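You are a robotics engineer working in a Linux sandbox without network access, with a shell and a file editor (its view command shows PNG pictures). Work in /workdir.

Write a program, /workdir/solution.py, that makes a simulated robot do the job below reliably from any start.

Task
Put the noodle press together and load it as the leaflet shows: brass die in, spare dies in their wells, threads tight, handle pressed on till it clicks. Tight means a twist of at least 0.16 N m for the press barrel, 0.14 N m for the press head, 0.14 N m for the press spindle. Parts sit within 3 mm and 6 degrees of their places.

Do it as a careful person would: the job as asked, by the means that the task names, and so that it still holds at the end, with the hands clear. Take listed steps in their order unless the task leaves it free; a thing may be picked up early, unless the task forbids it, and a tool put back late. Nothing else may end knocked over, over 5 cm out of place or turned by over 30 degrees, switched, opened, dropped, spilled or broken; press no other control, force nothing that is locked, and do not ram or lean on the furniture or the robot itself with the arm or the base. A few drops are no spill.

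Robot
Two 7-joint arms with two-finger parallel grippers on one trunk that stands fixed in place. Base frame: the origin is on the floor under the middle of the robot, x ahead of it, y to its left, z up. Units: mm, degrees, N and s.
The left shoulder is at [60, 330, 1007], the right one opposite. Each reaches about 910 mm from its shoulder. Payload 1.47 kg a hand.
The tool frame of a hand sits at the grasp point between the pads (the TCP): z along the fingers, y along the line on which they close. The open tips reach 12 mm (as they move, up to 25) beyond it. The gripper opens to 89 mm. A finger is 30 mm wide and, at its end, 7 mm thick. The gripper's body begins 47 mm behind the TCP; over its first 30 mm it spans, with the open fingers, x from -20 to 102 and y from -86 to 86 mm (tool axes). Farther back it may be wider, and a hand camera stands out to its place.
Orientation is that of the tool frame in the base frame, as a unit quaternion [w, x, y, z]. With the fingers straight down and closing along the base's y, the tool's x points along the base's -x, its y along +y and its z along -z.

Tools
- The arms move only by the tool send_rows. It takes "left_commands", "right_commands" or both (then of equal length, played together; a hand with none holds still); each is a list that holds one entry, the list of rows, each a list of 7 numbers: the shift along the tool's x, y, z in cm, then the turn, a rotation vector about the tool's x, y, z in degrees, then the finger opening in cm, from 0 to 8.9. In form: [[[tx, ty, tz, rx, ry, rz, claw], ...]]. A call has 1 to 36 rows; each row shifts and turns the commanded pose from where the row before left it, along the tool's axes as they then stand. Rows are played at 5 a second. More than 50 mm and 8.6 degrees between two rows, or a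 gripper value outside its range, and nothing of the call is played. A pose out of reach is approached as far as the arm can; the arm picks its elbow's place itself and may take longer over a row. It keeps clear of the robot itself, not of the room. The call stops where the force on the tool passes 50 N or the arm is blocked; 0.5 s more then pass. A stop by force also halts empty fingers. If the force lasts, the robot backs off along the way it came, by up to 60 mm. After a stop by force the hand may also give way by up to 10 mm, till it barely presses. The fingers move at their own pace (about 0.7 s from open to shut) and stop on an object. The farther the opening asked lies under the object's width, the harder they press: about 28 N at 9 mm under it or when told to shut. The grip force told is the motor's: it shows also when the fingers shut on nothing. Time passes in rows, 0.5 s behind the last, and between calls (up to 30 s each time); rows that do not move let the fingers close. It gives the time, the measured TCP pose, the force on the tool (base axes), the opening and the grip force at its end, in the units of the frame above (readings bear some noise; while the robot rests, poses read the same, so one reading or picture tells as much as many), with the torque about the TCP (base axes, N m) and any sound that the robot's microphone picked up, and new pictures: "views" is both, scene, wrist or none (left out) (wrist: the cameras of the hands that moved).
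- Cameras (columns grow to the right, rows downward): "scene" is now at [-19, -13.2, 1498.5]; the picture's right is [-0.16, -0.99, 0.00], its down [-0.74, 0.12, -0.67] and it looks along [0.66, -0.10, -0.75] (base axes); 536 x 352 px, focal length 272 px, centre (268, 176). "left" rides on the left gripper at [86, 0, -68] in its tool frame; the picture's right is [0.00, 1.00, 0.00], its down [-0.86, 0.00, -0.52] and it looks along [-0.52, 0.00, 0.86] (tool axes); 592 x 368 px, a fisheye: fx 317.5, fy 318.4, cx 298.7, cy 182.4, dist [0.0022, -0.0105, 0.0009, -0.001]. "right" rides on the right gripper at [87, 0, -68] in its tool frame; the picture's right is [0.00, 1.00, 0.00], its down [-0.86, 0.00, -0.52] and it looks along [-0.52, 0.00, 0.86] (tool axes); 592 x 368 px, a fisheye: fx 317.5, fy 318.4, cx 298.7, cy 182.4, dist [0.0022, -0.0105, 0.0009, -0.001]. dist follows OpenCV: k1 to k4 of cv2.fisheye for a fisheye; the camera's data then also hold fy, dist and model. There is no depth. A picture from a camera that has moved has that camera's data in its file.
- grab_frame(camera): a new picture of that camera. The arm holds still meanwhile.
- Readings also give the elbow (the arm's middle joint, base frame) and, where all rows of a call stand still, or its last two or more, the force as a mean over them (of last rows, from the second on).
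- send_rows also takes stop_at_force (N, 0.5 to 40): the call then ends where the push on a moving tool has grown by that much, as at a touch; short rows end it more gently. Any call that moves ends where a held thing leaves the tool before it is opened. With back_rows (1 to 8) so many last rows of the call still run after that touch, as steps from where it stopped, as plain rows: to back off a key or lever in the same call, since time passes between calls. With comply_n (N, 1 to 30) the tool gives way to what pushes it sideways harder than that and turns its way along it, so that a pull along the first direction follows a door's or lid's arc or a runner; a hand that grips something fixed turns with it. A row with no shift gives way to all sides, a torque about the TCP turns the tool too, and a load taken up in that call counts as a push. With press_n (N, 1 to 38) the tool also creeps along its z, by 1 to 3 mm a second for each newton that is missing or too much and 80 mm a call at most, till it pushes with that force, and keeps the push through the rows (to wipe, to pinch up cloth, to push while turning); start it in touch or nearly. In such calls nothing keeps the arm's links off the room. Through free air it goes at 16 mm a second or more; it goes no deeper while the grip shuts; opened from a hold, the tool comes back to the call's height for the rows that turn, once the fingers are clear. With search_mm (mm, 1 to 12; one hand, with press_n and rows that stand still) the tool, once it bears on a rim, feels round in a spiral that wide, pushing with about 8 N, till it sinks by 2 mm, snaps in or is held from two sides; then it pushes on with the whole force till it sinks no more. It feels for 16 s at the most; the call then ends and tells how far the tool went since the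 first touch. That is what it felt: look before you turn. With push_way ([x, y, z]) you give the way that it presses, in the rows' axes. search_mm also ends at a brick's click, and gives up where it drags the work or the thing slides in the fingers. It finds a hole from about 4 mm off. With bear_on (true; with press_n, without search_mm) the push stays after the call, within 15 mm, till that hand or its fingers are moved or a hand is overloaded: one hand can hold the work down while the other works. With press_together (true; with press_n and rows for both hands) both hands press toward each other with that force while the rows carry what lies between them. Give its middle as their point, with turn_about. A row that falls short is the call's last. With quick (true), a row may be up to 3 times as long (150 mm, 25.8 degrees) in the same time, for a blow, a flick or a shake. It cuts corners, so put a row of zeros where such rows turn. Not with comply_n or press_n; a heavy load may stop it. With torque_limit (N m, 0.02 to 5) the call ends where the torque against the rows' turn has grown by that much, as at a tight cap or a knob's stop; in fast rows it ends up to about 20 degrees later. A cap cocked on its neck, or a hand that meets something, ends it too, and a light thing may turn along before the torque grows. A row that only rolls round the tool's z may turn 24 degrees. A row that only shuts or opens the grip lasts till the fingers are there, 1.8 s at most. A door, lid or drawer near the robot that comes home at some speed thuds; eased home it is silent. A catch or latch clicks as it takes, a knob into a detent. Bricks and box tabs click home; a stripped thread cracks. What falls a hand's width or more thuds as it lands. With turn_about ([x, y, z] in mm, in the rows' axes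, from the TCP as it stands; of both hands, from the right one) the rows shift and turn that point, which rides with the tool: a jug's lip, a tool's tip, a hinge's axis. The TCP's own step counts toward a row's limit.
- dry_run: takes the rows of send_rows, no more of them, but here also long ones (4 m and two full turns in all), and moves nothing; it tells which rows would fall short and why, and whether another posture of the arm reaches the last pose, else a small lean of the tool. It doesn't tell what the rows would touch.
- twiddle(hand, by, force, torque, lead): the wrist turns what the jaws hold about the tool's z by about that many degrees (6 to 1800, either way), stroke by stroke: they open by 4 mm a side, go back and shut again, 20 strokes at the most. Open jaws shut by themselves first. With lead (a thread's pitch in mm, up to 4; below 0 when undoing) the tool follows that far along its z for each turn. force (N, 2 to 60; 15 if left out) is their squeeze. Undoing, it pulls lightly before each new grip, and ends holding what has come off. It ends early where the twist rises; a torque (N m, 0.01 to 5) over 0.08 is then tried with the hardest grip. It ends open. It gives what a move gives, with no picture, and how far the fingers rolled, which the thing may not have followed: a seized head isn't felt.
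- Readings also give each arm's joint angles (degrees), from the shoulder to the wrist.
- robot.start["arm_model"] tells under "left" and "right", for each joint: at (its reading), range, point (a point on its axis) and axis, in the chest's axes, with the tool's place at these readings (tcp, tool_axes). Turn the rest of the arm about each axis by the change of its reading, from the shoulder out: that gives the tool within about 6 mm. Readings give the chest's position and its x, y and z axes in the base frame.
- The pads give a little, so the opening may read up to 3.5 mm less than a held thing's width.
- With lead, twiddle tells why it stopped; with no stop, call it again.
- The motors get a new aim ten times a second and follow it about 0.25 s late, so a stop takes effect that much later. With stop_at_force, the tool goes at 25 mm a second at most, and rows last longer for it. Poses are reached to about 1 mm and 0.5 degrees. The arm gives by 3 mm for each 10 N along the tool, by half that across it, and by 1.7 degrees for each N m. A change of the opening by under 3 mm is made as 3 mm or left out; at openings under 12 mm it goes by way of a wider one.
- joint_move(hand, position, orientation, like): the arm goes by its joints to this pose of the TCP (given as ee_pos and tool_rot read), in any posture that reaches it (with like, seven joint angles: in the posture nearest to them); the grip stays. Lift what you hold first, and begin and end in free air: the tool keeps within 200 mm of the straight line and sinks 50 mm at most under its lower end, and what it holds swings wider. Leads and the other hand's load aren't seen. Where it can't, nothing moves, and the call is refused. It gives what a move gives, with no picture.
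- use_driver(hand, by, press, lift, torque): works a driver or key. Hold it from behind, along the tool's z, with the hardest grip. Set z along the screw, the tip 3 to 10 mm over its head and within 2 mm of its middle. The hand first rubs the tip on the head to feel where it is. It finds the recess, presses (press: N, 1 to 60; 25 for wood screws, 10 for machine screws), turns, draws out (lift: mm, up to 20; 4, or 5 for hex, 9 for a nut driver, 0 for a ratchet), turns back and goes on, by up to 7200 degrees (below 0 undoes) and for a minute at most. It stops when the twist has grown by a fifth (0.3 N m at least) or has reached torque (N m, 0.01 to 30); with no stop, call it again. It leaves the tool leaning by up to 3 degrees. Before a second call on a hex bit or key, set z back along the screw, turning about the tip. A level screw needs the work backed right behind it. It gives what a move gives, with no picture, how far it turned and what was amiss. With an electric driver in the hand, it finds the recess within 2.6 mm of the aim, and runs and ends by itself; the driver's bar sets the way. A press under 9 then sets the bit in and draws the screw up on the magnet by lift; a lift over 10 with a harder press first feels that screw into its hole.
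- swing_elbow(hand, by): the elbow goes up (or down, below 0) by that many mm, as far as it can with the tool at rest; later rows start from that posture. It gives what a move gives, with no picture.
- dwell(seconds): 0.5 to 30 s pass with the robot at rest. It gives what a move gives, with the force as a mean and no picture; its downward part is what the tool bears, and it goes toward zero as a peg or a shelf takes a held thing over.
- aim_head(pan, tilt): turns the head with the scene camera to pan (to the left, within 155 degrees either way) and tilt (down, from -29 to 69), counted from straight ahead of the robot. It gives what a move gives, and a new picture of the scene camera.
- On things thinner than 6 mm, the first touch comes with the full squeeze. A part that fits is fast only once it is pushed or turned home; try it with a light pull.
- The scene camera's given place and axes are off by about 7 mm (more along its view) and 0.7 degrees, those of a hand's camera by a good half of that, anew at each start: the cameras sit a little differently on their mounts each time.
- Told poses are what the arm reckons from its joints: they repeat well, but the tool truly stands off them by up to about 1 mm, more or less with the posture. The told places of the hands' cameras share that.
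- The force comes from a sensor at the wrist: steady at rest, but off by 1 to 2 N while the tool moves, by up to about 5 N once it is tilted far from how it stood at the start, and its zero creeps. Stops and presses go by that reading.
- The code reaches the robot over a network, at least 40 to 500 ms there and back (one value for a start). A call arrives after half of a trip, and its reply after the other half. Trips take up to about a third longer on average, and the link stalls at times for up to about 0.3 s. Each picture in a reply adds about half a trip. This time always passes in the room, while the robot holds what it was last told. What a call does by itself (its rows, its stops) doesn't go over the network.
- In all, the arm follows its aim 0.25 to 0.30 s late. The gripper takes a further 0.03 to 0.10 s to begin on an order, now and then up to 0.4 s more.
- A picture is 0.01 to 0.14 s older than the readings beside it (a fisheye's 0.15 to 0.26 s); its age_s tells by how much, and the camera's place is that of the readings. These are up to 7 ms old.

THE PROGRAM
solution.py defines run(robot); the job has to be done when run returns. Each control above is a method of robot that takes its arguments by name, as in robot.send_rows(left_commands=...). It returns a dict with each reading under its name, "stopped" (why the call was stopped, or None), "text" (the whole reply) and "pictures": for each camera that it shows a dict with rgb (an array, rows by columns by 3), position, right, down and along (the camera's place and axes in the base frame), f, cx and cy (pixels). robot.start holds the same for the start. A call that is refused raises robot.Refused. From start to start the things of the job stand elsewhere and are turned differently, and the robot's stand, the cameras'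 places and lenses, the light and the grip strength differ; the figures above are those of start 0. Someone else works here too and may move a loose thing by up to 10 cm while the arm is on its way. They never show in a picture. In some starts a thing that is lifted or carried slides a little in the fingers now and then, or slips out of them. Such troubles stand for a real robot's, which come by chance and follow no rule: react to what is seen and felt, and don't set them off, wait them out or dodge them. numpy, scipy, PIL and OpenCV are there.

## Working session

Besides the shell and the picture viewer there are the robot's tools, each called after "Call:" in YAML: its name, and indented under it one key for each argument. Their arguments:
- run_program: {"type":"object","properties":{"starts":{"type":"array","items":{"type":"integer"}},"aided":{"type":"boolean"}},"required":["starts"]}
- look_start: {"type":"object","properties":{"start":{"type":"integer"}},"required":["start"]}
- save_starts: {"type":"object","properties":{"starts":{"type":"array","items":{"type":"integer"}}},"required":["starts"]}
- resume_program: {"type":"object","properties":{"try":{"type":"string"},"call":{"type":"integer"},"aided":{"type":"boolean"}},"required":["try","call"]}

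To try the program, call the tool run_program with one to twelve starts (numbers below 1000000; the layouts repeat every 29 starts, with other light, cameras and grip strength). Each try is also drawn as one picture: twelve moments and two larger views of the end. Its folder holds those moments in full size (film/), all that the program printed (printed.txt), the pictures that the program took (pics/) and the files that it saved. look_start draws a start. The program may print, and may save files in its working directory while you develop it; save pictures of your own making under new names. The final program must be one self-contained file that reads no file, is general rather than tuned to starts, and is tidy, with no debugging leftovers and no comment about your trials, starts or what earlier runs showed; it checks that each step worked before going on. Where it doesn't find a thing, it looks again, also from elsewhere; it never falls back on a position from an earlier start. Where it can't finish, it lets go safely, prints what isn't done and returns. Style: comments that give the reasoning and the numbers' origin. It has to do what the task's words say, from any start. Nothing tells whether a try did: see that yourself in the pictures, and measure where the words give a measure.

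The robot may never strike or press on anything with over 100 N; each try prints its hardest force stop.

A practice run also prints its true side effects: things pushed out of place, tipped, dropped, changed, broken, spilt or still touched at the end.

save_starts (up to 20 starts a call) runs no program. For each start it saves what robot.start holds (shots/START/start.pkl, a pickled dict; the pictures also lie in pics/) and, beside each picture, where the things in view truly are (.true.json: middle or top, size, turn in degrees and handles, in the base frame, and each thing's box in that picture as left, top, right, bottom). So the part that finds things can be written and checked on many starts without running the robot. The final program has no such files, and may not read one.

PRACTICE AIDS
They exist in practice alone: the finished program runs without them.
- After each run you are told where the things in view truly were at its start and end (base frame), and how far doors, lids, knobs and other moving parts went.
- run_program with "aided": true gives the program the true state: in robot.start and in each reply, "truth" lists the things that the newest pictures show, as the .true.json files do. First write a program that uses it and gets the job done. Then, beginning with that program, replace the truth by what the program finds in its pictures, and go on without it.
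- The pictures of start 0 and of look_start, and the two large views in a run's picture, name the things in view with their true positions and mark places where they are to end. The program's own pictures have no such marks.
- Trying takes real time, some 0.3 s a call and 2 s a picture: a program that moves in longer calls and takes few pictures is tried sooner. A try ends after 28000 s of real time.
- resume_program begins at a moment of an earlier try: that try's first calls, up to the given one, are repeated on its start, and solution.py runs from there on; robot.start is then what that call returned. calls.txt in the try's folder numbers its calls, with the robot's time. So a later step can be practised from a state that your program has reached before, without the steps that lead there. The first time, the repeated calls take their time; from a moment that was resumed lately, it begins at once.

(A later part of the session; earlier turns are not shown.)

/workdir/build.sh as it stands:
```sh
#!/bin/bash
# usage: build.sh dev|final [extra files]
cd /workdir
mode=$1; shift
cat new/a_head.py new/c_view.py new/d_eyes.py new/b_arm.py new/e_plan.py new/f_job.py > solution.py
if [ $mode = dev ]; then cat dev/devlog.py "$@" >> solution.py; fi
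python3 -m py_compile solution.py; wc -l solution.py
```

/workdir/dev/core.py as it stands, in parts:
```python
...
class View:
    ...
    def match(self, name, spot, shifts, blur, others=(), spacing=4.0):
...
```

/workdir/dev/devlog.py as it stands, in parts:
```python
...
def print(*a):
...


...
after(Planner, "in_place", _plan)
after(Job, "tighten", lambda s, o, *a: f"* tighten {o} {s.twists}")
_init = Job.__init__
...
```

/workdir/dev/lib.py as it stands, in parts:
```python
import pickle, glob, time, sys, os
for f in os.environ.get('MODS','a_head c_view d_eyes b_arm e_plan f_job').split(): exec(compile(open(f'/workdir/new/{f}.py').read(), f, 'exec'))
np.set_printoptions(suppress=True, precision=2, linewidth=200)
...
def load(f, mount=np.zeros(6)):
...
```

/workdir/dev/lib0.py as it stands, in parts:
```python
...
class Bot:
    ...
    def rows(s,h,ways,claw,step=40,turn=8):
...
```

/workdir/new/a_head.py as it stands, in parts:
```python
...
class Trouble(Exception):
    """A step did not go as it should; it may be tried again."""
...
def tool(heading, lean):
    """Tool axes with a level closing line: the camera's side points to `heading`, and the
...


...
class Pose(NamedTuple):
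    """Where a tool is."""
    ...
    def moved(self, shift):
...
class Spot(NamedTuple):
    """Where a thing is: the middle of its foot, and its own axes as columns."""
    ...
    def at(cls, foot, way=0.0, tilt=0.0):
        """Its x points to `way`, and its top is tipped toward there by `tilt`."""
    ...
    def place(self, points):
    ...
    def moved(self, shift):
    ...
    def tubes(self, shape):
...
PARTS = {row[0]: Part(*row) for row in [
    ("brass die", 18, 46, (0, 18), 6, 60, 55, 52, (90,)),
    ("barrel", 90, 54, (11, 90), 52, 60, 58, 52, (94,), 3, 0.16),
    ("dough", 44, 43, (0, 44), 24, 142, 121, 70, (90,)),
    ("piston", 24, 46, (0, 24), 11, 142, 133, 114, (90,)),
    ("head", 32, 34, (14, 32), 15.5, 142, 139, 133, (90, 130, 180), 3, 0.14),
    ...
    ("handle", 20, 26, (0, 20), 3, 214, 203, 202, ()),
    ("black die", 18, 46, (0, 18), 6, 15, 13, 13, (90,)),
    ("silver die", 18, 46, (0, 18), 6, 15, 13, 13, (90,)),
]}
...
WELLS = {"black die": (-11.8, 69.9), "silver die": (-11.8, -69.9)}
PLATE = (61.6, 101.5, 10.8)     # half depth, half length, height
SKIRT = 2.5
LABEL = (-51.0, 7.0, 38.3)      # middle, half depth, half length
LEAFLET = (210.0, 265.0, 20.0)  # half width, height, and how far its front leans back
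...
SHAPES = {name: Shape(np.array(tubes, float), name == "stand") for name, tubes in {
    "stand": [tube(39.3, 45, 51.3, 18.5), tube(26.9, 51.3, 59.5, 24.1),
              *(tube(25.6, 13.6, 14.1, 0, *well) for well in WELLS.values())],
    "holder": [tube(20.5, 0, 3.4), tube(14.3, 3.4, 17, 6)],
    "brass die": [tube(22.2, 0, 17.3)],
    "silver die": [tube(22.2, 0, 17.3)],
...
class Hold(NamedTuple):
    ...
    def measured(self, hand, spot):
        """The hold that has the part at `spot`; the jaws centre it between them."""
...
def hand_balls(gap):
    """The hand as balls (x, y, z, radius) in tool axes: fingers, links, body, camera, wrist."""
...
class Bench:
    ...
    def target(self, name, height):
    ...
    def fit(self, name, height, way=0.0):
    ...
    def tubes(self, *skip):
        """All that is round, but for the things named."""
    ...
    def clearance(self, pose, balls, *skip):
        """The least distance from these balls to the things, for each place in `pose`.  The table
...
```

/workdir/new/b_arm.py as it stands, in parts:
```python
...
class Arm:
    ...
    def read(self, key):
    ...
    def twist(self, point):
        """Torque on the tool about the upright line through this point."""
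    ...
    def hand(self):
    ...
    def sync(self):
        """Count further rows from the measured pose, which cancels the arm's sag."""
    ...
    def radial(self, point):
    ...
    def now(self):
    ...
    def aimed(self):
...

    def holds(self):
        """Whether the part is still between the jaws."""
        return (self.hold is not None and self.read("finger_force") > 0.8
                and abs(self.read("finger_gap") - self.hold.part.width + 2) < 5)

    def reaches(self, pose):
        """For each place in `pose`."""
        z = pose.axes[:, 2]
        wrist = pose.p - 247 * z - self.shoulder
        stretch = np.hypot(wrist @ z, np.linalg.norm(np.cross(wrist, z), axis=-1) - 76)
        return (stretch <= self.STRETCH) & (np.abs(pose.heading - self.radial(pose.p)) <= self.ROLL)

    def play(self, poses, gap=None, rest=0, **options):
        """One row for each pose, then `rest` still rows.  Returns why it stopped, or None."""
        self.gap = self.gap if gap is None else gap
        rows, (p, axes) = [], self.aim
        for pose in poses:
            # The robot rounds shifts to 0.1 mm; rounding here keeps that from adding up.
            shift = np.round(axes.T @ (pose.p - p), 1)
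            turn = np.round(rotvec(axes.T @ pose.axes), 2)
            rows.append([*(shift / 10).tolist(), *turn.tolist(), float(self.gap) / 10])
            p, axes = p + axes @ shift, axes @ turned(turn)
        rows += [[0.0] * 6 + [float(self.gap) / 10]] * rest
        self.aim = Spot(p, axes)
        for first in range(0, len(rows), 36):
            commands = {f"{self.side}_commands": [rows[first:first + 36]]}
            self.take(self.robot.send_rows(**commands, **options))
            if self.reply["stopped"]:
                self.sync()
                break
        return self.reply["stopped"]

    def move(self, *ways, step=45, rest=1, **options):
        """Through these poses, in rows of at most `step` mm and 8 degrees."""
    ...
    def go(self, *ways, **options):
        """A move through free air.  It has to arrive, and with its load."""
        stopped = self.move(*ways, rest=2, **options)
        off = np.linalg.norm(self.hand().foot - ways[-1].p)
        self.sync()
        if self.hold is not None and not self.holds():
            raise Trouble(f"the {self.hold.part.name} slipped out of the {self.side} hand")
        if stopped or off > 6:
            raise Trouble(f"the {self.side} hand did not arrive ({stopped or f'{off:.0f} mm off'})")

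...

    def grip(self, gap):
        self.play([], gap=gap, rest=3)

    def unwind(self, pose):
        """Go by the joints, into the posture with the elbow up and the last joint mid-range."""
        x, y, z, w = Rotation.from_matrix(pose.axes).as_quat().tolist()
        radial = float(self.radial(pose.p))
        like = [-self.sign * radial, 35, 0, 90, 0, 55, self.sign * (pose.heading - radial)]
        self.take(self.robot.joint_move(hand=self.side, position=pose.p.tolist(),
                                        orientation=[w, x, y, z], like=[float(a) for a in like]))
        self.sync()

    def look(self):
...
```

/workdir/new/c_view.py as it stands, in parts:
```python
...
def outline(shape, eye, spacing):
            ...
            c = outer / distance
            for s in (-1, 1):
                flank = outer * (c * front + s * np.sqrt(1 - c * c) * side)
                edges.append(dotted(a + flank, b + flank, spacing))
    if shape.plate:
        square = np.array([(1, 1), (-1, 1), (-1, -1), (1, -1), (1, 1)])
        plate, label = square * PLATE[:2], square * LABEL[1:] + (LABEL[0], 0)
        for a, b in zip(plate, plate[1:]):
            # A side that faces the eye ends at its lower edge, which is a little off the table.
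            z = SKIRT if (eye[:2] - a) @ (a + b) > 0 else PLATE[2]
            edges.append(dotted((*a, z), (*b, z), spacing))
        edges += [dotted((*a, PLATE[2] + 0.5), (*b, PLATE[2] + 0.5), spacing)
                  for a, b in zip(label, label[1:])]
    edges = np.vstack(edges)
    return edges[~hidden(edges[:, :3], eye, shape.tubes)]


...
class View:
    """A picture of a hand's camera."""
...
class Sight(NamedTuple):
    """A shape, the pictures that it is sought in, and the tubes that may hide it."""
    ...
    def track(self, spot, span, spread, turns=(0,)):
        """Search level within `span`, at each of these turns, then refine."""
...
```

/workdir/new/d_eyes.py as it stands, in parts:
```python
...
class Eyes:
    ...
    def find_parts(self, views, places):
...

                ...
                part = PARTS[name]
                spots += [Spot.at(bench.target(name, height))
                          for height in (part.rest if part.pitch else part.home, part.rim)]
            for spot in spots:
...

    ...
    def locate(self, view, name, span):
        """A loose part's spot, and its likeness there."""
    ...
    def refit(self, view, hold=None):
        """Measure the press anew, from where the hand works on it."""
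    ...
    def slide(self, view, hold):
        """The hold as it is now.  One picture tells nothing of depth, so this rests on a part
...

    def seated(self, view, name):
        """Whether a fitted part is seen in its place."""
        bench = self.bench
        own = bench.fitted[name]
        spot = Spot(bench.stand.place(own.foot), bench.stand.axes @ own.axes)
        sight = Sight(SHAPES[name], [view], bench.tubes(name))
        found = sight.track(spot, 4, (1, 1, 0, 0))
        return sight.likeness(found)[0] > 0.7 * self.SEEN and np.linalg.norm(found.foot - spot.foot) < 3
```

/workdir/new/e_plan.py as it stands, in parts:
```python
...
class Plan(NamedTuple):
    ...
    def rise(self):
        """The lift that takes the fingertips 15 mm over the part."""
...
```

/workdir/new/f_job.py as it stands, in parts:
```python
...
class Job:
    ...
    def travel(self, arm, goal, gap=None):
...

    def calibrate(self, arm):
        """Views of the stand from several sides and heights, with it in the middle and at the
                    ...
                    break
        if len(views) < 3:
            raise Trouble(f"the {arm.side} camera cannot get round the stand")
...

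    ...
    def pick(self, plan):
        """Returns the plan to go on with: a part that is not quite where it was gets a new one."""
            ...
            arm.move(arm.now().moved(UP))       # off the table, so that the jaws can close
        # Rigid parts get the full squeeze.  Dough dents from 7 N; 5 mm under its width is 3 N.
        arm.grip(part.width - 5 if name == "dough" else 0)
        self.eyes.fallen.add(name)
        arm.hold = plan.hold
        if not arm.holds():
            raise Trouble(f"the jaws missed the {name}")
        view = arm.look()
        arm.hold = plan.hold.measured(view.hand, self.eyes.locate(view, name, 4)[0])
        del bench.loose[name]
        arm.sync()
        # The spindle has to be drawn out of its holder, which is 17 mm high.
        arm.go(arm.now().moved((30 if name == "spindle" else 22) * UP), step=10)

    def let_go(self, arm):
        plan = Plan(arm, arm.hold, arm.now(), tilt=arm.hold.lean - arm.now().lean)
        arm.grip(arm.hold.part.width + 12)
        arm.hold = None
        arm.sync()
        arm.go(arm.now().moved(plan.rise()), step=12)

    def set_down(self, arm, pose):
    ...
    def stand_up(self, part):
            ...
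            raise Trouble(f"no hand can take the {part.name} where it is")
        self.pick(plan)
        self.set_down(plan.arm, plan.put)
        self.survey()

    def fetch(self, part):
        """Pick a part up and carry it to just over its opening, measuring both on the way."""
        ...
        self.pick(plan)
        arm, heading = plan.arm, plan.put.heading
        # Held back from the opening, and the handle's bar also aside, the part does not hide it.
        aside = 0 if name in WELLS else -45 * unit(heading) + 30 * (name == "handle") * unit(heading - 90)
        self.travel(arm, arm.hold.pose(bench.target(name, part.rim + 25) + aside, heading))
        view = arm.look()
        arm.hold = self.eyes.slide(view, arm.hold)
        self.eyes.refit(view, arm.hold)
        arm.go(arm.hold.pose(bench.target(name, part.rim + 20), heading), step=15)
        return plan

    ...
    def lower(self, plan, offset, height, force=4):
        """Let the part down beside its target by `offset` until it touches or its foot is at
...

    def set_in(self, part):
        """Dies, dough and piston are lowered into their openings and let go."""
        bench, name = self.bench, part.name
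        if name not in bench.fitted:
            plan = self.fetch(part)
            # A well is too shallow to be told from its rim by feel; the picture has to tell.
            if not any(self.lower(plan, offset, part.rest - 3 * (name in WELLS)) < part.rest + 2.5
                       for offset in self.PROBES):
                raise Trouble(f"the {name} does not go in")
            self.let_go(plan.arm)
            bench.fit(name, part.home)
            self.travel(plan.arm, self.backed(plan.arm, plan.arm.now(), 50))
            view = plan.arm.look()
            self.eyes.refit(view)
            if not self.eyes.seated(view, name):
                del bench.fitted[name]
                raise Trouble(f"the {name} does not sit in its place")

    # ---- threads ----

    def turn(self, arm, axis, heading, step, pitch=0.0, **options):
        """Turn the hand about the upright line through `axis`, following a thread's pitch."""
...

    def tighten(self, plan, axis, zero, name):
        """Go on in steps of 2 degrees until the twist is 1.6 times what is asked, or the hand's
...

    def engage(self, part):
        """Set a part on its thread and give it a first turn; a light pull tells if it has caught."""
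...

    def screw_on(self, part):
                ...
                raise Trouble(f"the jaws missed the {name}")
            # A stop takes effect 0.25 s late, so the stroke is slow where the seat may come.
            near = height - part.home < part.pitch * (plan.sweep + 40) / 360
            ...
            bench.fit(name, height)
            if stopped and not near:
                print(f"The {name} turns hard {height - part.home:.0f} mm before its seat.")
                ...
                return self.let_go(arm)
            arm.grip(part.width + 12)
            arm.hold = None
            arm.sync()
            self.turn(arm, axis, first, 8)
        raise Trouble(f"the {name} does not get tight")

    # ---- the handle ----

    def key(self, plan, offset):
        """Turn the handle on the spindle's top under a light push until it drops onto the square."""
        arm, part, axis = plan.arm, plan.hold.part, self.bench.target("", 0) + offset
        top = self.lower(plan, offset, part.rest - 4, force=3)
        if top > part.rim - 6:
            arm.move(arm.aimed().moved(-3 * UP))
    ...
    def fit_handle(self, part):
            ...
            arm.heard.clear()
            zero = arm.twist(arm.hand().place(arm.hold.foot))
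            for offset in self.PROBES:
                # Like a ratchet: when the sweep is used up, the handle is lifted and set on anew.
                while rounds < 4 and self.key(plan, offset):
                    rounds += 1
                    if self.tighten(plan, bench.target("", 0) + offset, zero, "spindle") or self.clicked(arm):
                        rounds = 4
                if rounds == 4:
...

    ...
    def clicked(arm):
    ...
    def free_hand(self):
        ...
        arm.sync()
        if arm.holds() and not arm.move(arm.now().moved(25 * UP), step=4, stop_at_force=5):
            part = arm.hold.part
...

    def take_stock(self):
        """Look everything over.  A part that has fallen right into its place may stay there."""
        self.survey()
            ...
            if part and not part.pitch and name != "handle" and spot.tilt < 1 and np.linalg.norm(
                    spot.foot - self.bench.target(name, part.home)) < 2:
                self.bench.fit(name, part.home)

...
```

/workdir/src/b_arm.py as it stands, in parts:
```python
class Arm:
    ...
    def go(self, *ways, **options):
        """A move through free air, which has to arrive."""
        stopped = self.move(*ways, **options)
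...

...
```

```bash
cd /workdir/runs/029_start0; python3 - <<'E'
import re,numpy as np
from collections import defaultdict
D=defaultdict(list)
for l in open('log.txt'):
    m=re.match(r' (\S+) t(\d+) (\w) n(\d+) h(-?\d+) l(-?\d+) d\[.*?\] F\[(.*?)\] Tz(\S+) g(\S+)/(\d+)',l)
    if m and int(m[10])==0 and 'force' not in l:
        D[m[3],int(m[6])//6*6,round(int(m[5])/25)*25].append([float(m[8]),*map(float,m[7].split())])
for k in sorted(D):
    a=np.array(D[k])
    if len(a)>2: print(k,len(a),a.mean(0).round(2),a.std(0).round(2))
E
grep -n "mean" /workdir/src/*.py | head -5; python3 - <<'E'
import pickle
d=pickle.load(open('/workdir/shots/0/start.pkl','rb')) if __import__('os').path.exists('/workdir/shots/0/start.pkl') else None
print([k for k in d])
E
```

```text
('l', -24, 100) 53 [ 0.03 -0.17 -0.58 -0.42] [0.01 0.14 0.13 0.2 ]
('l', 18, -25) 6 [ 0.04 -0.37  0.17 -0.58] [0.01 0.11 0.07 0.2 ]
('l', 24, -75) 10 [ 0.06 -0.11 -0.08 -0.36] [0.01 0.19 0.26 0.16]
('l', 24, 0) 8 [ 0.04 -0.31  0.31 -0.77] [0.01 0.13 0.06 0.07]
('l', 24, 25) 14 [-0.01 -0.26  0.54 -0.74] [0.01 0.11 0.11 0.08]
('l', 30, -75) 6 [ 0.05  0.02 -0.3  -0.38] [0.01 0.27 0.31 0.16]
('l', 30, 25) 14 [-0.01 -0.19  0.49 -0.86] [0.01 0.08 0.12 0.08]
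('r', -24, -100) 4 [0.08 1.2  0.02 0.18] [0.02 0.12 0.11 0.18]
('r', 6, 25) 8 [-0.01  0.09  0.18  0.06] [0.   0.12 0.07 0.13]
('r', 12, 0) 3 [-0.01 -0.17  0.23  0.3 ] [0.   0.17 0.05 0.  ]
('r', 18, -50) 14 [-0.01 -0.16  0.41  0.54] [0.01 0.21 0.18 0.18]
('r', 18, 75) 34 [ 0.02  0.19 -0.22  0.19] [0.01 0.21 0.23 0.23]
/workdir/src/b_arm.py:120:        return self.read("torque")[2] + np.cross(lever, self.read("mean force"))[2]
/workdir/src/d_job.py:123:            # The fingers are meant to come close to the press; the rest of the hand is not.
/workdir/src/d_job.py:331:            force = arm.read("mean force" if f"{arm.side}_mean force" in arm.reply else "contact_force")
/workdir/src/d_job.py:334:            if any("snap" in sound for sound in arm.heard) or arm.read("mean force")[2] > 40:
['stopped', 'text', 't', 'left_ee_pos', 'left_tool_rot', 'left_contact_force', 'left_torque', 'left_finger_gap', 'left_finger_force', 'left_joint angles', 'left_elbow', 'right_ee_pos', 'right_tool_rot', 'right_contact_force', 'right_torque', 'right_finger_gap', 'right_finger_force', 'right_joint angles', 'right_elbow', 'chest position', 'chest axes', 'head pan, tilt', 'pictures', 'arm_model']
```

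```bash
cd /workdir; cat > dev/ed.py <<'E'
def sub(f,a,b):
    f='/workdir/new/'+{'a':'a_head','b':'b_arm','c':'c_view','d':'d_eyes','e':'e_plan','f':'f_job'}[f]+'.py'
    s=open(f).read(); assert s.count(a)==1,(f,s.count(a),a); open(f,'w').write(s.replace(a,b))
def between(f,a,z,b):
    """replace from the start of a up to (not including) z"""
    f='/workdir/new/'+{'a':'a_head','b':'b_arm','c':'c_view','d':'d_eyes','e':'e_plan','f':'f_job'}[f]+'.py'
    s=open(f).read(); assert s.count(a)==1,(f,s.count(a),a); i=s.index(a); j=s.index(z,i) if z else len(s); open(f,'w').write(s[:i]+b+s[j:])
E
python3 - <<'E'
exec(open('dev/ed.py').read())
sub('a','SKIRT = 2.5\n','')
sub('c','''its lower edge, which is a little off the table.
            z = SKIRT if''','''its rounded lower edge, 4 mm off the table.
            z = 4 if''')
sub('a','("brass die", 18, 46, (0, 18), 6, 60, 55, 52, (90,))','("brass die", 18, 46, (0, 18), 4.5, 60, 56, 52, (90,))')
sub('a','("black die", 18, 46, (0, 18), 6, 15, 13, 13, (90,))','("black die", 18, 46, (0, 18), 4, 16.5, 13, 13, (90,))')
sub('a','("silver die", 18, 46, (0, 18), 6, 15, 13, 13, (90,))','("silver die", 18, 46, (0, 18), 4, 16.5, 13, 13, (90,))')
between('b','    def play(self','        rows, (p','''    def play(self, poses, gap=None, rest=0, **options):
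        """One row for each pose, then `rest` still rows.  Returns why it stopped, or None."""
        self.gap = self.gap if gap is None else gap
''')
sub('b','''                break
        return self.reply["stopped"]
''','''                break
        if gap is None:
            self.check_hold()
        return self.reply["stopped"]
''')
between('b','    def holds(self):','    def reaches','''    def check_hold(self):
        """The part has to be between the jaws still; their pads give by 2 mm."""
        if self.hold is not None and (self.read("finger_force") < 0.8
                                      or abs(self.read("finger_gap") + 2 - self.hold.part.width) > 5):
            name, self.hold = self.hold.part.name, None
            raise Trouble(f"the {name} is not in the {self.side} hand")

''')
sub('b','''        if self.hold is not None and not self.holds():
            raise Trouble(f"the {self.hold.part.name} slipped out of the {self.side} hand")
''','')
sub('b','"""A move through free air.  It has to arrive, and with its load."""','"""A move through free air, which has to arrive."""')
between('b','    def grip(self, gap):','    def unwind','''    def grip(self, gap, hold=None):
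        """Set the jaws; `hold` is what they then have to have between them."""
        self.play([], gap=gap, rest=3)
        self.hold = hold
        self.check_hold()
        self.sync()

''')
between('f','    def calibrate(self, arm):','        if len(views) < 3:','''    def regard(self, arm, point, distance, swing=0, least=15, aside=0):
        """A view of a point with the least lean that serves, or None."""
        heading = arm.radial(point) + swing
        for lean in range(least, 62, 5):
            # The point is kept a little above the picture's middle, off the fingers.
            ahead = View.SEAT + distance * np.array([-0.45, 0, 0.89]) + (0, aside, 0)
            pose = Pose(point - tool(heading, lean) @ ahead, heading, lean)
            if arm.reaches(pose) and self.bench.clearance(pose, hand_balls(60))[0] > 20:
                self.travel(arm, pose, gap=60)
                return arm.look()
        return None

    def inspect(self, arm, part):
        """Look down into a part's opening, and measure the press anew."""
        for distance in range(190, 360, 40):
            view = self.regard(arm, self.bench.target(part.name, part.rim), distance, least=25)
            if view is not None:
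                self.eyes.refit(view)
                return view
        raise Trouble(f"the {arm.side} camera cannot get over the press")

    def calibrate(self, arm):
        """Views of the stand from several sides and heights, with it in the middle and at the
        sides of the picture, fix the camera's true mount and the table's height."""
        views = [self.regard(arm, self.bench.target("", 10), *how) for how in (
            (270, 0, 25, -150), (270, 0, 25, 150), (240, 60, 25), (220, 20, 45), (215, 0, 15), (240, -60, 25))]
        views = [view for view in views if view is not None]
''')
between('f','        # Rigid parts get the full squeeze.','        # The spindle has to be drawn out','''        self.eyes.fallen.add(name)
        # Rigid parts get the full squeeze.  Dough dents from 7 N; 5 mm under its width is 3 N.
        arm.grip(part.width - 5 if name == "dough" else 0, plan.hold)
        view = arm.look()
        spot, likeness = self.eyes.locate(view, name, 4)
        if likeness < 0.5 * self.eyes.SEEN:
            arm.grip(plan.opening)
            raise Trouble(f"the {name} sits wrongly in the jaws")
        arm.hold = plan.hold.measured(view.hand, spot)
        del bench.loose[name]
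''')
sub('f','''        arm.grip(arm.hold.part.width + 12)
        arm.hold = None
        arm.sync()
        arm.go(arm.now().moved(plan.rise()), step=12)''','''        arm.grip(arm.hold.part.width + 12)
        arm.go(arm.now().moved(plan.rise()), step=12)''')
between('f','        self.pick(plan)\n        arm, heading','        # Held back from','''        arm, heading = plan.arm, plan.put.heading
        if name in WELLS:
            self.inspect(arm, part)
        self.pick(plan)
''')
sub('f','''        arm.hold = self.eyes.slide(view, arm.hold)
        self.eyes.refit(view, arm.hold)
''','''        arm.hold, stand = self.eyes.slide(view, arm.hold), bench.stand
        self.eyes.refit(view, arm.hold)
        if name in WELLS:       # from so low, the picture only tells that the press is still there
            bench.stand = stand
''')
sub('f','''        if not arm.holds():
            raise Trouble(f"the {part.name} slipped out of the hand")
''','')
between('f','    def set_in(self, part):','    # ---- threads','''    def set_in(self, part):
        """Dies, dough and piston are lowered into their openings and let go."""
        bench, name = self.bench, part.name
        for _ in range(3):
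            if name not in bench.fitted:
                plan = self.fetch(part)
                if not any(self.lower(plan, offset, part.rest - 3 * (name in WELLS)) < part.rest + 2.5
                           for offset in self.PROBES):
                    raise Trouble(f"the {name} does not go in")
                self.let_go(plan.arm)
                bench.fit(name, part.home)
            if self.eyes.seated(self.inspect(self.busy, part), name):
                return
        raise Trouble(f"the {name} does not sit in its place")

''')
between('f','            arm.sync()\n            arm.move(plan.hold.pose','            # A stop takes effect','''            arm.sync()
            arm.move(plan.hold.pose(bench.target("", height), first), rest=2)
            arm.grip(0, plan.hold)
''')
between('f','            if stopped and not near:','        raise Trouble(f"the {name} does not get tight")','''            arm.grip(part.width + 12)
            if stopped and near:
                # The sensor's zero changes with the wrist's turn, so it is read here, with open jaws.
                zero = arm.twist(axis)
                arm.grip(0, plan.hold)
                self.tighten(plan, axis, zero, name)
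                arm.grip(part.width + 12)
            seated += height == part.home or bool(stopped and near)
            if self.tight(name) or name == "spindle" and seated > 1:
                bench.fit(name, part.home)
                return arm.go(arm.now().moved(plan.rise()), step=12)
            self.turn(arm, axis, first, 8)
''')
between('f','    def tighten(self','    def engage','''    def tight(self, name):
        """1.6 times what is asked: that margin is about eight times the reading's noise."""
        return self.twists.get(name, 0) >= 1.6 * PARTS[name].tight

    def tighten(self, plan, axis, zero, name):
        """Go on in steps of 2 degrees, of 0.07 N m at most, while the hand has sweep left."""
        arm = plan.arm
        while not self.tight(name) and arm.aimed().heading > plan.put.heading - plan.sweep + 1:
            self.turn(arm, axis, arm.aimed().heading - 2, 2, rest=3)
            self.twists[name] = max(self.twists.get(name, 0), arm.twist(axis) - zero)

''')
sub('f','''            zero = arm.twist(arm.hand().place(arm.hold.foot))
''','')
sub('f','''                    rounds += 1
                    if self.tighten(plan, bench.target("", 0) + offset, zero, "spindle") or self.clicked(arm):
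                        rounds = 4''','''                    axis = bench.target("", 0) + offset
                    self.tighten(plan, axis, arm.twist(axis), "spindle")
                    rounds = 4 if self.tight("spindle") or self.clicked(arm) else rounds + 1''')
sub('f','        if arm.holds() and not arm.move(','        if arm.hold is not None and not arm.move(')
sub('f','''89))
        arm.hold = None
        arm.sync()
''','''89))
''')
sub('f','''                    spot.foot - self.bench.target(name, part.home)) < 2:''','''                    spot.foot - self.bench.target(name, part.home)) < 4:''')
sub('f','"""Look everything over.  A part that has fallen right into its place may stay there."""','"""Look everything over.  A part that seems to have fallen into its place is left there\n        for `set_in` to check."""')
between('d','    def seated(self',None,'''    def seated(self, view, name):
        """Whether a fitted part is seen in its place.  If not, it counts as loose again."""
        bench = self.bench
        spot = Spot.at(bench.target(name, PARTS[name].home))
        sight = Sight(SHAPES[name], [view], bench.tubes(name))
        found = sight.track(spot, 6, (2, 2, 0, 0))
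        seen = sight.likeness(found)[0] > self.SEEN
        if seen and np.linalg.norm(found.foot - spot.foot) < 2.5:   # the task allows 3 mm
            return True
        del bench.fitted[name]
        if seen:
            bench.loose[name] = found
        return False
''')
sub('d','''                spots += [Spot.at(bench.target(name, height))
                          for height in (part.rest if part.pitch else part.home, part.rim)]''','''                heights = [part.rest if part.pitch else part.home] + [part.rim] * (name not in WELLS)
                spots += [Spot.at(bench.target(name, height)) for height in heights]''')
E
grep -n "holds()" new/*.py dev/devlog.py; sed -i 's/after(Job, "tighten", lambda s, o, \*a: f"\* tighten {o} {s.twists}")/after(Job, "tighten", lambda s, o, *a: f"* tighten zero {a[2]:.2f} {a[3]} {s.twists.get(a[3], 0):.3f}")/' dev/devlog.py; ./build.sh dev
```

```text
1717 solution.py
```

Call:
run_program:
  starts: [21,25,18,4]
  aided: true

```text
start 21: the program ran to its end; ended at 1012 s after 575 calls; force stops 0; side effects: none; picture: runs/030_start21/film.png
truly, at the start (base frame, mm): noodle press stand middle [765.0, -48.0, 765.0], turned -75.0 degrees; brass die middle [539.0, 3.0, 744.0], turned -106.0 degrees; dough roll middle [762.0, -244.0, 757.0], turned -113.0 degrees; press piston middle [607.0, -295.0, 747.0], turned -89.0 degrees; silver die middle [625.0, -190.0, 744.0], turned -77.0 degrees; black die middle [564.0, 93.0, 744.0], turned -89.0 degrees; press barrel middle [649.0, 274.0, 780.0], turned -87.0 degrees; press head middle [646.0, 122.0, 751.0], turned -88.0 degrees; press spindle middle [765.0, -365.0, 773.0], turned -90.0 degrees; press handle middle [696.0, -273.0, 745.0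], turned -83.0 degrees
truly, at the end (base frame, mm): noodle press stand middle [765.0, -48.0, 765.0], turned -75.0 degrees; silver die middle [771.0, -120.0, 757.0], turned -72.0 degrees; black die middle [736.0, 17.0, 757.0], turned -56.0 degrees; press barrel middle [765.0, -48.0, 832.0], turned -60.0 degrees; press head middle [765.0, -48.0, 885.0], turned -72.0 degrees; press spindle middle [765.0, -48.0, 911.0], turned -64.0 degrees; press handle middle [765.0, -48.0, 947.0], turned 30.0 degrees
Trouble: the dough is not in the left hand.
Trouble: the black die is not in the left hand.
The press is assembled and loaded.

start 25: the program ran to its end; ended at 976 s after 553 calls; force stops 0; side effects: none; picture: runs/030_start25/film.png
truly, at the start (base frame, mm): noodle press stand middle [711.0, -49.0, 765.0], turned -93.0 degrees; brass die middle [552.0, -11.0, 744.0], turned -87.0 degrees; dough roll middle [689.0, -251.0, 757.0], turned -85.0 degrees; press piston middle [531.0, -358.0, 747.0], turned -113.0 degrees; silver die middle [692.0, -330.0, 744.0], turned -78.0 degrees; black die middle [565.0, 88.0, 744.0], turned -90.0 degrees; press barrel middle [704.0, 286.0, 780.0], turned -116.0 degrees; press head middle [787.0, 134.0, 751.0], turned -68.0 degrees; press spindle middle [765.0, -365.0, 773.0], turned -90.0 degrees; press handle middle [858.0, -142.0, 745.0], turned -82.0 degrees
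truly, at the end (base frame, mm): noodle press stand middle [711.0, -49.0, 765.0], turned -93.0 degrees; silver die middle [696.0, -119.0, 757.0], turned -68.0 degrees; black die middle [703.0, 23.0, 757.0], turned -95.0 degrees; press barrel middle [711.0, -49.0, 833.0], turned -100.0 degrees; press head middle [711.0, -49.0, 885.0], turned -32.0 degrees; press spindle middle [711.0, -49.0, 911.0], turned -88.0 degrees; press handle middle [711.0, -49.0, 947.0], turned -90.0 degrees
Trouble: the dough is not in the right hand.
Trouble: the dough is not in the right hand.
The press is assembled and loaded.

start 18: the program ran to its end; ended at 770 s after 453 calls; force stops 0; side effects: none; picture: runs/030_start18/film.png
truly, at the start (base frame, mm): noodle press stand middle [674.0, -42.0, 765.0], turned -96.0 degrees; brass die middle [552.0, 61.0, 744.0], turned -115.0 degrees; dough roll middle [690.0, -243.0, 757.0], turned -94.0 degrees; press piston middle [658.0, -409.0, 747.0], turned -100.0 degrees; silver die middle [620.0, -299.0, 744.0], turned -105.0 degrees; black die middle [591.0, 207.0, 744.0], turned -82.0 degrees; press barrel middle [885.0, 215.0, 780.0], turned -114.0 degrees; press head middle [700.0, 172.0, 751.0], turned -94.0 degrees; press spindle middle [765.0, -365.0, 773.0], turned -90.0 degrees; press handle middle [750.0, -265.0, 745.0], turned -86.0 degrees
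truly, at the end (base frame, mm): noodle press stand middle [733.0, -59.0, 765.0], turned -97.0 degrees; dough roll middle [733.0, -61.0, 827.0], turned -79.0 degrees; press piston middle [658.0, -409.0, 747.0], turned -100.0 degrees; silver die middle [713.0, -128.0, 757.0], turned -92.0 degrees; black die middle [730.0, 12.0, 757.0], turned -99.0 degrees; press barrel middle [733.0, -59.0, 832.0], turned -76.0 degrees; press head middle [700.0, 172.0, 751.0], turned -94.0 degrees; press spindle middle [765.0, -365.0, 773.0], turned -90.0 degrees; press handle middle [750.0, -265.0, 745.0], turned -86.0 degrees
Trouble: the stand is no longer where it was.
Trouble: the dough is not in the right hand.
Trouble: the dough is not in the right hand.
Trouble: the dough is not in the right hand.
Trouble: the dough is not in the left hand.
Trouble: the dough is not in the right hand.
Trouble: the dough is not in the right hand.
Trouble: the dough is no longer where it was.
Trouble: the dough is no longer where it was.
Not done: dough, piston, head, spindle, handle.

start 4: the program ran to its end; ended at 1127 s after 526 calls; force stops 0; side effects: none; picture: runs/030_start4/film.png
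truly, at the start (base frame, mm): noodle press stand middle [691.0, -54.0, 765.0], turned -85.0 degrees; brass die middle [562.0, 94.0, 744.0], turned -124.0 degrees; dough roll middle [574.0, -161.0, 757.0], turned -119.0 degrees; press piston middle [541.0, -337.0, 747.0], turned -80.0 degrees; silver die middle [610.0, -237.0, 744.0], turned -74.0 degrees; black die middle [661.0, 233.0, 744.0], turned -72.0 degrees; press barrel middle [765.0, 239.0, 780.0], turned -97.0 degrees; press head middle [727.0, 151.0, 751.0], turned -83.0 degrees; press spindle middle [765.0, -365.0, 773.0], turned -90.0 degrees; press handle middle [745.0, -278.0, 745.0], turned -74.0 degrees
truly, at the end (base frame, mm): noodle press stand middle [691.0, -54.0, 765.0], turned -85.0 degrees; silver die middle [685.0, -125.0, 757.0], turned -69.0 degrees; black die middle [673.0, 15.0, 757.0], turned -87.0 degrees; press barrel middle [691.0, -54.0, 833.0], turned -61.0 degrees; press head middle [691.0, -54.0, 885.0], turned -47.0 degrees; press spindle middle [691.0, -54.0, 911.0], turned -63.0 degrees; press handle middle [691.0, -54.0, 947.0], turned 32.0 degrees
Trouble: the dough is not in the right hand.
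Trouble: the dough is not in the right hand.
Trouble: the piston is no longer where it was.
The press is assembled and loaded.
```

```bash
cd /workdir/runs; for s in 21 25 18 4; do echo "=== $s"; grep -B5 -A1 '^!! Trouble' 030_start$s/log.txt | grep -v "^     " | cut -c1-160 | head -$([ $s = 18 ] && echo 70 || echo 24); done
```

```text
=== 21
 pick<fetch t310 l n1 h-60 l31 d[-0.1 -0.3 -0.2] F[ 0.0  0.5 -0.2] Tz0.00 g59.5/0  
 pick<fetch t312 l n5 h-60 l31 d[-0.0 -0.4 -0.3] F[-0.1  0.3 -0.1] Tz0.00 g59.5/0  
 pick<fetch t313 l n1 h-60 l31 d[0.3 0.6 0.5] F[-0.1  0.4 -0.3] Tz0.00 g59.5/0  
 pick<fetch t314 l n1 h-60 l31 d[-0.3 -0.5 -0.7] F[ 0.0  0.2 -0.1] Tz0.00 g59.1/0  
 pick<fetch t315 l n0 h-60 l31 d[ 0.1 -0.2 -0.4] F[0.7 0.5 0.1] Tz0.02 g53.9/28  
!! Trouble: the dough is not in the left hand.
 free_hand t317 l n0 h-60 l31 d[-0.2 -0.2 -0.2] F[ 0.1  0.4 -0.0] Tz0.01 g65.1/0  
--
 pick<fetch t889 l n1 h110 l-19 d[-0.1 -0.3 -0.6] F[-0.3  0.7  0.4] Tz0.00 g62.3/0  
 pick<fetch t890 l n1 h110 l-19 d[0.1 0.6 0.5] F[-0.1  0.5  0.2] Tz-0.01 g62.3/0  
 pick<fetch t892 l n0 h110 l-19 d[-0.2  0.7  0.3] F[-0.2  0.5  0.5] Tz0.00 g45.8/28  
* v069_l_pick_black_die locate lk0.55 err[ 0.1 -2.7 -0.3]
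 pick<fetch t894 l n3 h110 l-19 d[ 0.4 -0.2 -0.1] F[-0.3  0.7 -0.0] Tz-0.01 g45.8/28 foot21.9  
!! Trouble: the black die is not in the left hand.
 free_hand t897 l n0 h113 l-19 d[ 0.0  0.1 -0.4] F[-0.5  0.7  0.4] Tz0.00 g11.9/0  
=== 25
 pick<fetch t253 r n1 h10 l10 d[ 0.3 -0.4  0.8] F[-0.2  0.0 -0.1] Tz0.01 g60.0/0  
 pick<fetch t254 r n1 h10 l10 d[-0.4  0.2 -0.4] F[-0.5  0.0  0.3] Tz-0.01 g60.0/0  
 pick<fetch t255 r n0 h10 l10 d[-0.2  0.2  0.1] F[-0.3 -0.2  0.9] Tz0.00 g38.8/2  
* v033_r_pick_dough locate lk0.38 err[-0.9  2.0 -0.4]
 pick<fetch t257 r n3 h10 l10 d[ 0.1 -0.3 -0.8] F[-0.4 -0.2 -0.8] Tz-0.01 g38.8/2 foot21.2  
!! Trouble: the dough is not in the right hand.
 free_hand t260 r n0 h16 l10 d[ 0.1 -0.3  0.0] F[-0.0 -0.1 -0.0] Tz-0.01 g50.0/0  
--
 pick<fetch t297 r n1 h10 l10 d[0.2 0.7 0.0] F[-0.1 -0.3  0.2] Tz0.01 g60.0/0  
 pick<fetch t299 r n6 h10 l10 d[ 0.4 -0.8  0.1] F[-0.2 -0.1 -0.1] Tz0.00 g60.0/0  
 pick<fetch t300 r n1 h10 l10 d[-0.6  0.6  0.3] F[ 0.0 -0.4  0.1] Tz0.01 g60.0/0  
 pick<fetch t301 r n1 h10 l10 d[ 0.5 -0.3  0.2] F[-0.3 -0.1  0.0] Tz0.00 g60.0/0  
 pick<fetch t302 r n0 h10 l10 d[0.0 0.0 0.0] F[-0.2 -0.2  0.5] Tz0.00 g40.4/0  the held thing left the tool; the commanded pose  
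!! Trouble: the dough is not in the right hand.
 free_hand t304 r n0 h10 l10 d[0.0 0.0 0.0] F[-0.4 -0.2  0.4] Tz0.00 g52.4/0  
=== 18
   TRUTH MOVED stand [674.0, -42.0, 765.0] [733.0, -60.0, 765.0] 0
!! Trouble: the stand is no longer where it was.
 free_hand t62 r n0 h-35 l25 d[-0.1 -0.1 -0.1] F[0.4 0.0 0.1] Tz0.03 g72.0/0  
--
* v050_r_pick_dough locate lk0.38 err[ 0.7 -1.6  0.3]
* v051_r_pick_dough locate lk0.37 err[-0.4  0.2  0.3]
 pick<fetch t346 r n1 h90 l19 d[ 0.2 -0.3  0.0] F[ 0.0 -0.3  0.0] Tz0.00 g59.5/0  
 pick<fetch t348 r n5 h90 l19 d[-0.0  0.4 -0.2] F[ 0.0 -0.6  0.4] Tz0.00 g59.5/0  
 pick<fetch t350 r n0 h90 l19 d[0.1 0.0 0.2] F[ 0.3 -0.6  0.3] Tz0.00 g53.8/28  
!! Trouble: the dough is not in the right hand.
 free_hand t351 r n0 h90 l19 d[0.0 0.0 0.0] F[ 0.2 -0.6  0.2] Tz0.00 g65.9/0  
--
 pick<fetch t398 r n1 h90 l19 d[-0.2 -0.6 -0.1] F[ 0.1 -0.3 -0.1] Tz-0.01 g60.2/0  
 pick<fetch t400 r n5 h90 l19 d[-0.8  1.0 -0.9] F[ 0.1 -0.4  0.0] Tz0.01 g60.2/0  
 pick<fetch t401 r n1 h90 l19 d[ 0.2 -0.4  0.6] F[ 0.2 -0.1  0.2] Tz0.00 g60.2/0  
 pick<fetch t402 r n1 h90 l19 d[ 0.4 -0.0 -0.3] F[-0.1 -0.1  0.2] Tz-0.01 g60.2/0  
 pick<fetch t404 r n0 h90 l19 d[-0.6  0.1  0.1] F[-3.0 -1.2  1.0] Tz0.04 g53.1/28  
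!! Trouble: the dough is not in the right hand.
 free_hand t405 r n0 h90 l19 d[ 0.7 -0.3 -0.3] F[-0.3 -0.4  0.3] Tz0.01 g64.6/0  
--
 pick<fetch t451 r n1 h80 l13 d[ 0.5 -0.2 -0.2] F[ 0.2 -0.3  0.1] Tz0.03 g60.2/0  
 pick<fetch t453 r n5 h80 l13 d[ 0.2 -0.6  0.4] F[ 0.0 -0.3  0.2] Tz0.03 g60.2/0  
 pick<fetch t454 r n1 h80 l13 d[0.4 0.4 0.5] F[ 0.1 -0.1  0.1] Tz0.02 g60.2/0  
 pick<fetch t455 r n1 h80 l13 d[-0.7  0.4 -0.5] F[ 0.2 -0.3  0.2] Tz0.03 g60.2/0  
 pick<fetch t457 r n0 h80 l13 d[-0.6  0.0 -0.1] F[-0.9 -1.0  0.4] Tz0.02 g54.1/28  
!! Trouble: the dough is not in the right hand.
 free_hand t458 r n0 h80 l13 d[0.0 0.0 0.0] F[-0.1 -0.5  0.0] Tz0.02 g66.6/0  
--
 pick<fetch t494 l n1 h-60 l25 d[-0.8  0.4  0.6] F[-0.1  0.5 -0.9] Tz-0.06 g59.5/0  
 pick<fetch t496 l n6 h-60 l25 d[ 0.3 -1.2 -0.2] F[-0.3  0.8 -1.2] Tz-0.06 g59.5/0  
 pick<fetch t497 l n1 h-60 l25 d[0.7 1.3 0.4] F[-0.3  0.6 -0.9] Tz-0.05 g59.5/0  
 pick<fetch t498 l n1 h-60 l25 d[-0.6  0.1 -0.9] F[ 0.0  0.4 -0.8] Tz-0.06 g59.5/0  
 pick<fetch t500 l n0 h-60 l25 d[ 0.4  0.7 -0.4] F[ 1.9  0.8 -0.8] Tz-0.06 g53.8/28  
!! Trouble: the dough is not in the left hand.
 free_hand t501 l n0 h-60 l25 d[-1.1 -0.6  0.2] F[ 0.3  0.4 -1.0] Tz-0.05 g65.9/0  
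--
* v094_r_pick_dough locate lk0.42 err[ 0.1 -2.9  0.3]
* v095_r_pick_dough locate lk0.37 err[-0.5 -4.9  0.3]
 pick<fetch t538 r n1 h80 l13 d[-0.7  0.6 -0.1] F[ 0.1 -0.2 -0.1] Tz0.02 g60.5/0  
 pick<fetch t540 r n5 h80 l13 d[ 0.2 -0.0 -0.2] F[ 0.0 -0.2  0.2] Tz0.02 g60.5/0  
 pick<fetch t541 r n0 h80 l13 d[-0.5  0.5  0.4] F[-1.9 -0.6  0.6] Tz0.02 g54.1/28  
!! Trouble: the dough is not in the right hand.
 free_hand t543 r n0 h80 l13 d[ 0.7 -0.3 -0.1] F[-0.2 -0.3  0.0] Tz0.03 g66.6/0  
--
* v105_r_pick_dough locate lk0.44 err[ 0.1 -1.9  0.3]
* v106_r_pick_dough locate lk0.29 err[-0.3 -3.2  0.3]
 pick<fetch t586 r n1 h80 l13 d[ 0.3 -0.6 -0.2] F[ 0.1 -0.1 -0.1] Tz0.03 g60.5/0  
 pick<fetch t588 r n5 h80 l13 d[ 0.1 -0.0 -0.2] F[ 0.1 -0.2  0.1] Tz0.03 g60.5/0  
 pick<fetch t590 r n0 h80 l13 d[-0.9  0.0  0.2] F[-2.7 -1.0  0.8] Tz0.02 g54.1/28  
!! Trouble: the dough is not in the right hand.
 free_hand t591 r n0 h80 l13 d[0.9 0.1 0.4] F[-0.3 -0.5 -0.0] Tz0.03 g66.6/0  
--
* v115_l_regard_dough refit lk0.62 err[-0.1 -0.2  0.3]
* v115_l_regard_dough seated False lk0.56 true [733.0, -61.0, 827.0] 0 stand [733.0, -59.0, 765.0]
* plan dough right lean19 tilt0 take90 foot[-15.7   0.0  49.2] put[731.7 -59.6 907.9] h22 l19 sw0 real558
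* v116_r_pick_dough locate lk0.38 err[-0.3 13.6  0.3]
!! Trouble: the dough is no longer where it was.
 free_hand t636 r n0 h90 l19 d[0.0 0.0 0.3] F[ 0.1 -0.1  0.1] Tz0.01 g70.1/0  
--
* v125_l_regard_dough refit lk0.63 err[-0.1  0.0  0.3]
* v125_l_regard_dough seated False lk0.54 true [733.0, -61.0, 827.0] 0 stand [733.0, -59.0, 765.0]
* plan dough right lean19 tilt0 take90 foot[-15.7   0.0  49.2] put[731.8 -59.4 907.9] h22 l19 sw0 real594
* v126_r_pick_dough locate lk0.42 err[-0.2 14.5  0.3]
!! Trouble: the dough is no longer where it was.
* plan black die left lean-19 tilt0 take110 foot[11.4  0.0 29.1] put[729.3  10.5 779.6] h93 l-19 sw0 real604
=== 4
* v036_r_pick_dough locate lk0.52 err[0.2 1.4 0.2]
* v037_r_pick_dough locate lk0.41 err[ 0.6 -0.4  0.2]
 pick<fetch t332 r n1 h30 l10 d[-0.4  0.1 -0.5] F[0.6 1.0 0.0] Tz-0.01 g59.7/0  
 pick<fetch t334 r n5 h30 l10 d[0.0 0.0 0.2] F[0.5 0.8 0.1] Tz-0.01 g59.7/0  
 pick<fetch t336 r n0 h30 l10 d[-0.1  0.7  0.7] F[0.1 1.5 0.3] Tz0.00 g54.1/28  
!! Trouble: the dough is not in the right hand.
 free_hand t338 r n0 h30 l10 d[ 0.5 -0.5 -0.5] F[0.4 1.2 0.0] Tz0.00 g66.3/0  
--
 pick<fetch t390 r n1 h40 l10 d[0.4 0.1 0.4] F[ 0.6  0.8 -0.0] Tz-0.01 g59.7/0  
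 pick<fetch t392 r n6 h40 l10 d[ 0.2  0.2 -0.8] F[ 0.5  0.8 -0.1] Tz0.00 g59.7/0  
 pick<fetch t394 r n1 h40 l10 d[-0.1  0.0  0.8] F[0.4 0.8 0.1] Tz-0.01 g59.7/0  
 pick<fetch t395 r n1 h40 l10 d[ 0.2 -0.1 -0.6] F[0.4 0.9 0.2] Tz0.00 g59.7/0  
 pick<fetch t397 r n0 h40 l10 d[ 0.2 -0.0 -0.4] F[0.6 0.7 0.1] Tz-0.02 g53.1/28  
!! Trouble: the dough is not in the right hand.
 free_hand t399 r n0 h40 l10 d[-0.2  0.1 -0.1] F[0.5 0.9 0.1] Tz-0.01 g64.4/0  
--
* v057_l_regard_dough refit lk0.66 err[-0.1  0.1  0.2]
* v057_l_regard_dough seated True lk0.56 true [690.0, -55.0, 827.0] 0 stand [691.0, -54.0, 765.0]
* plan piston right lean10 tilt0 take0 foot[-8.6  0.0 35.9] put[692.9 -53.0 905.0] h24 l10 sw0 real394
* v058_r_pick_piston locate lk0.83 err[ 0.4 -0.0  0.2]
* v059_r_pick_piston locate lk0.01 err[-1.7 56.6  0.2]
!! Trouble: the piston is no longer where it was.
 free_hand t449 r n0 h-0 l10 d[0.0 0.0 0.1] F[0.7 0.9 0.3] Tz-0.02 g74.2/0  
```

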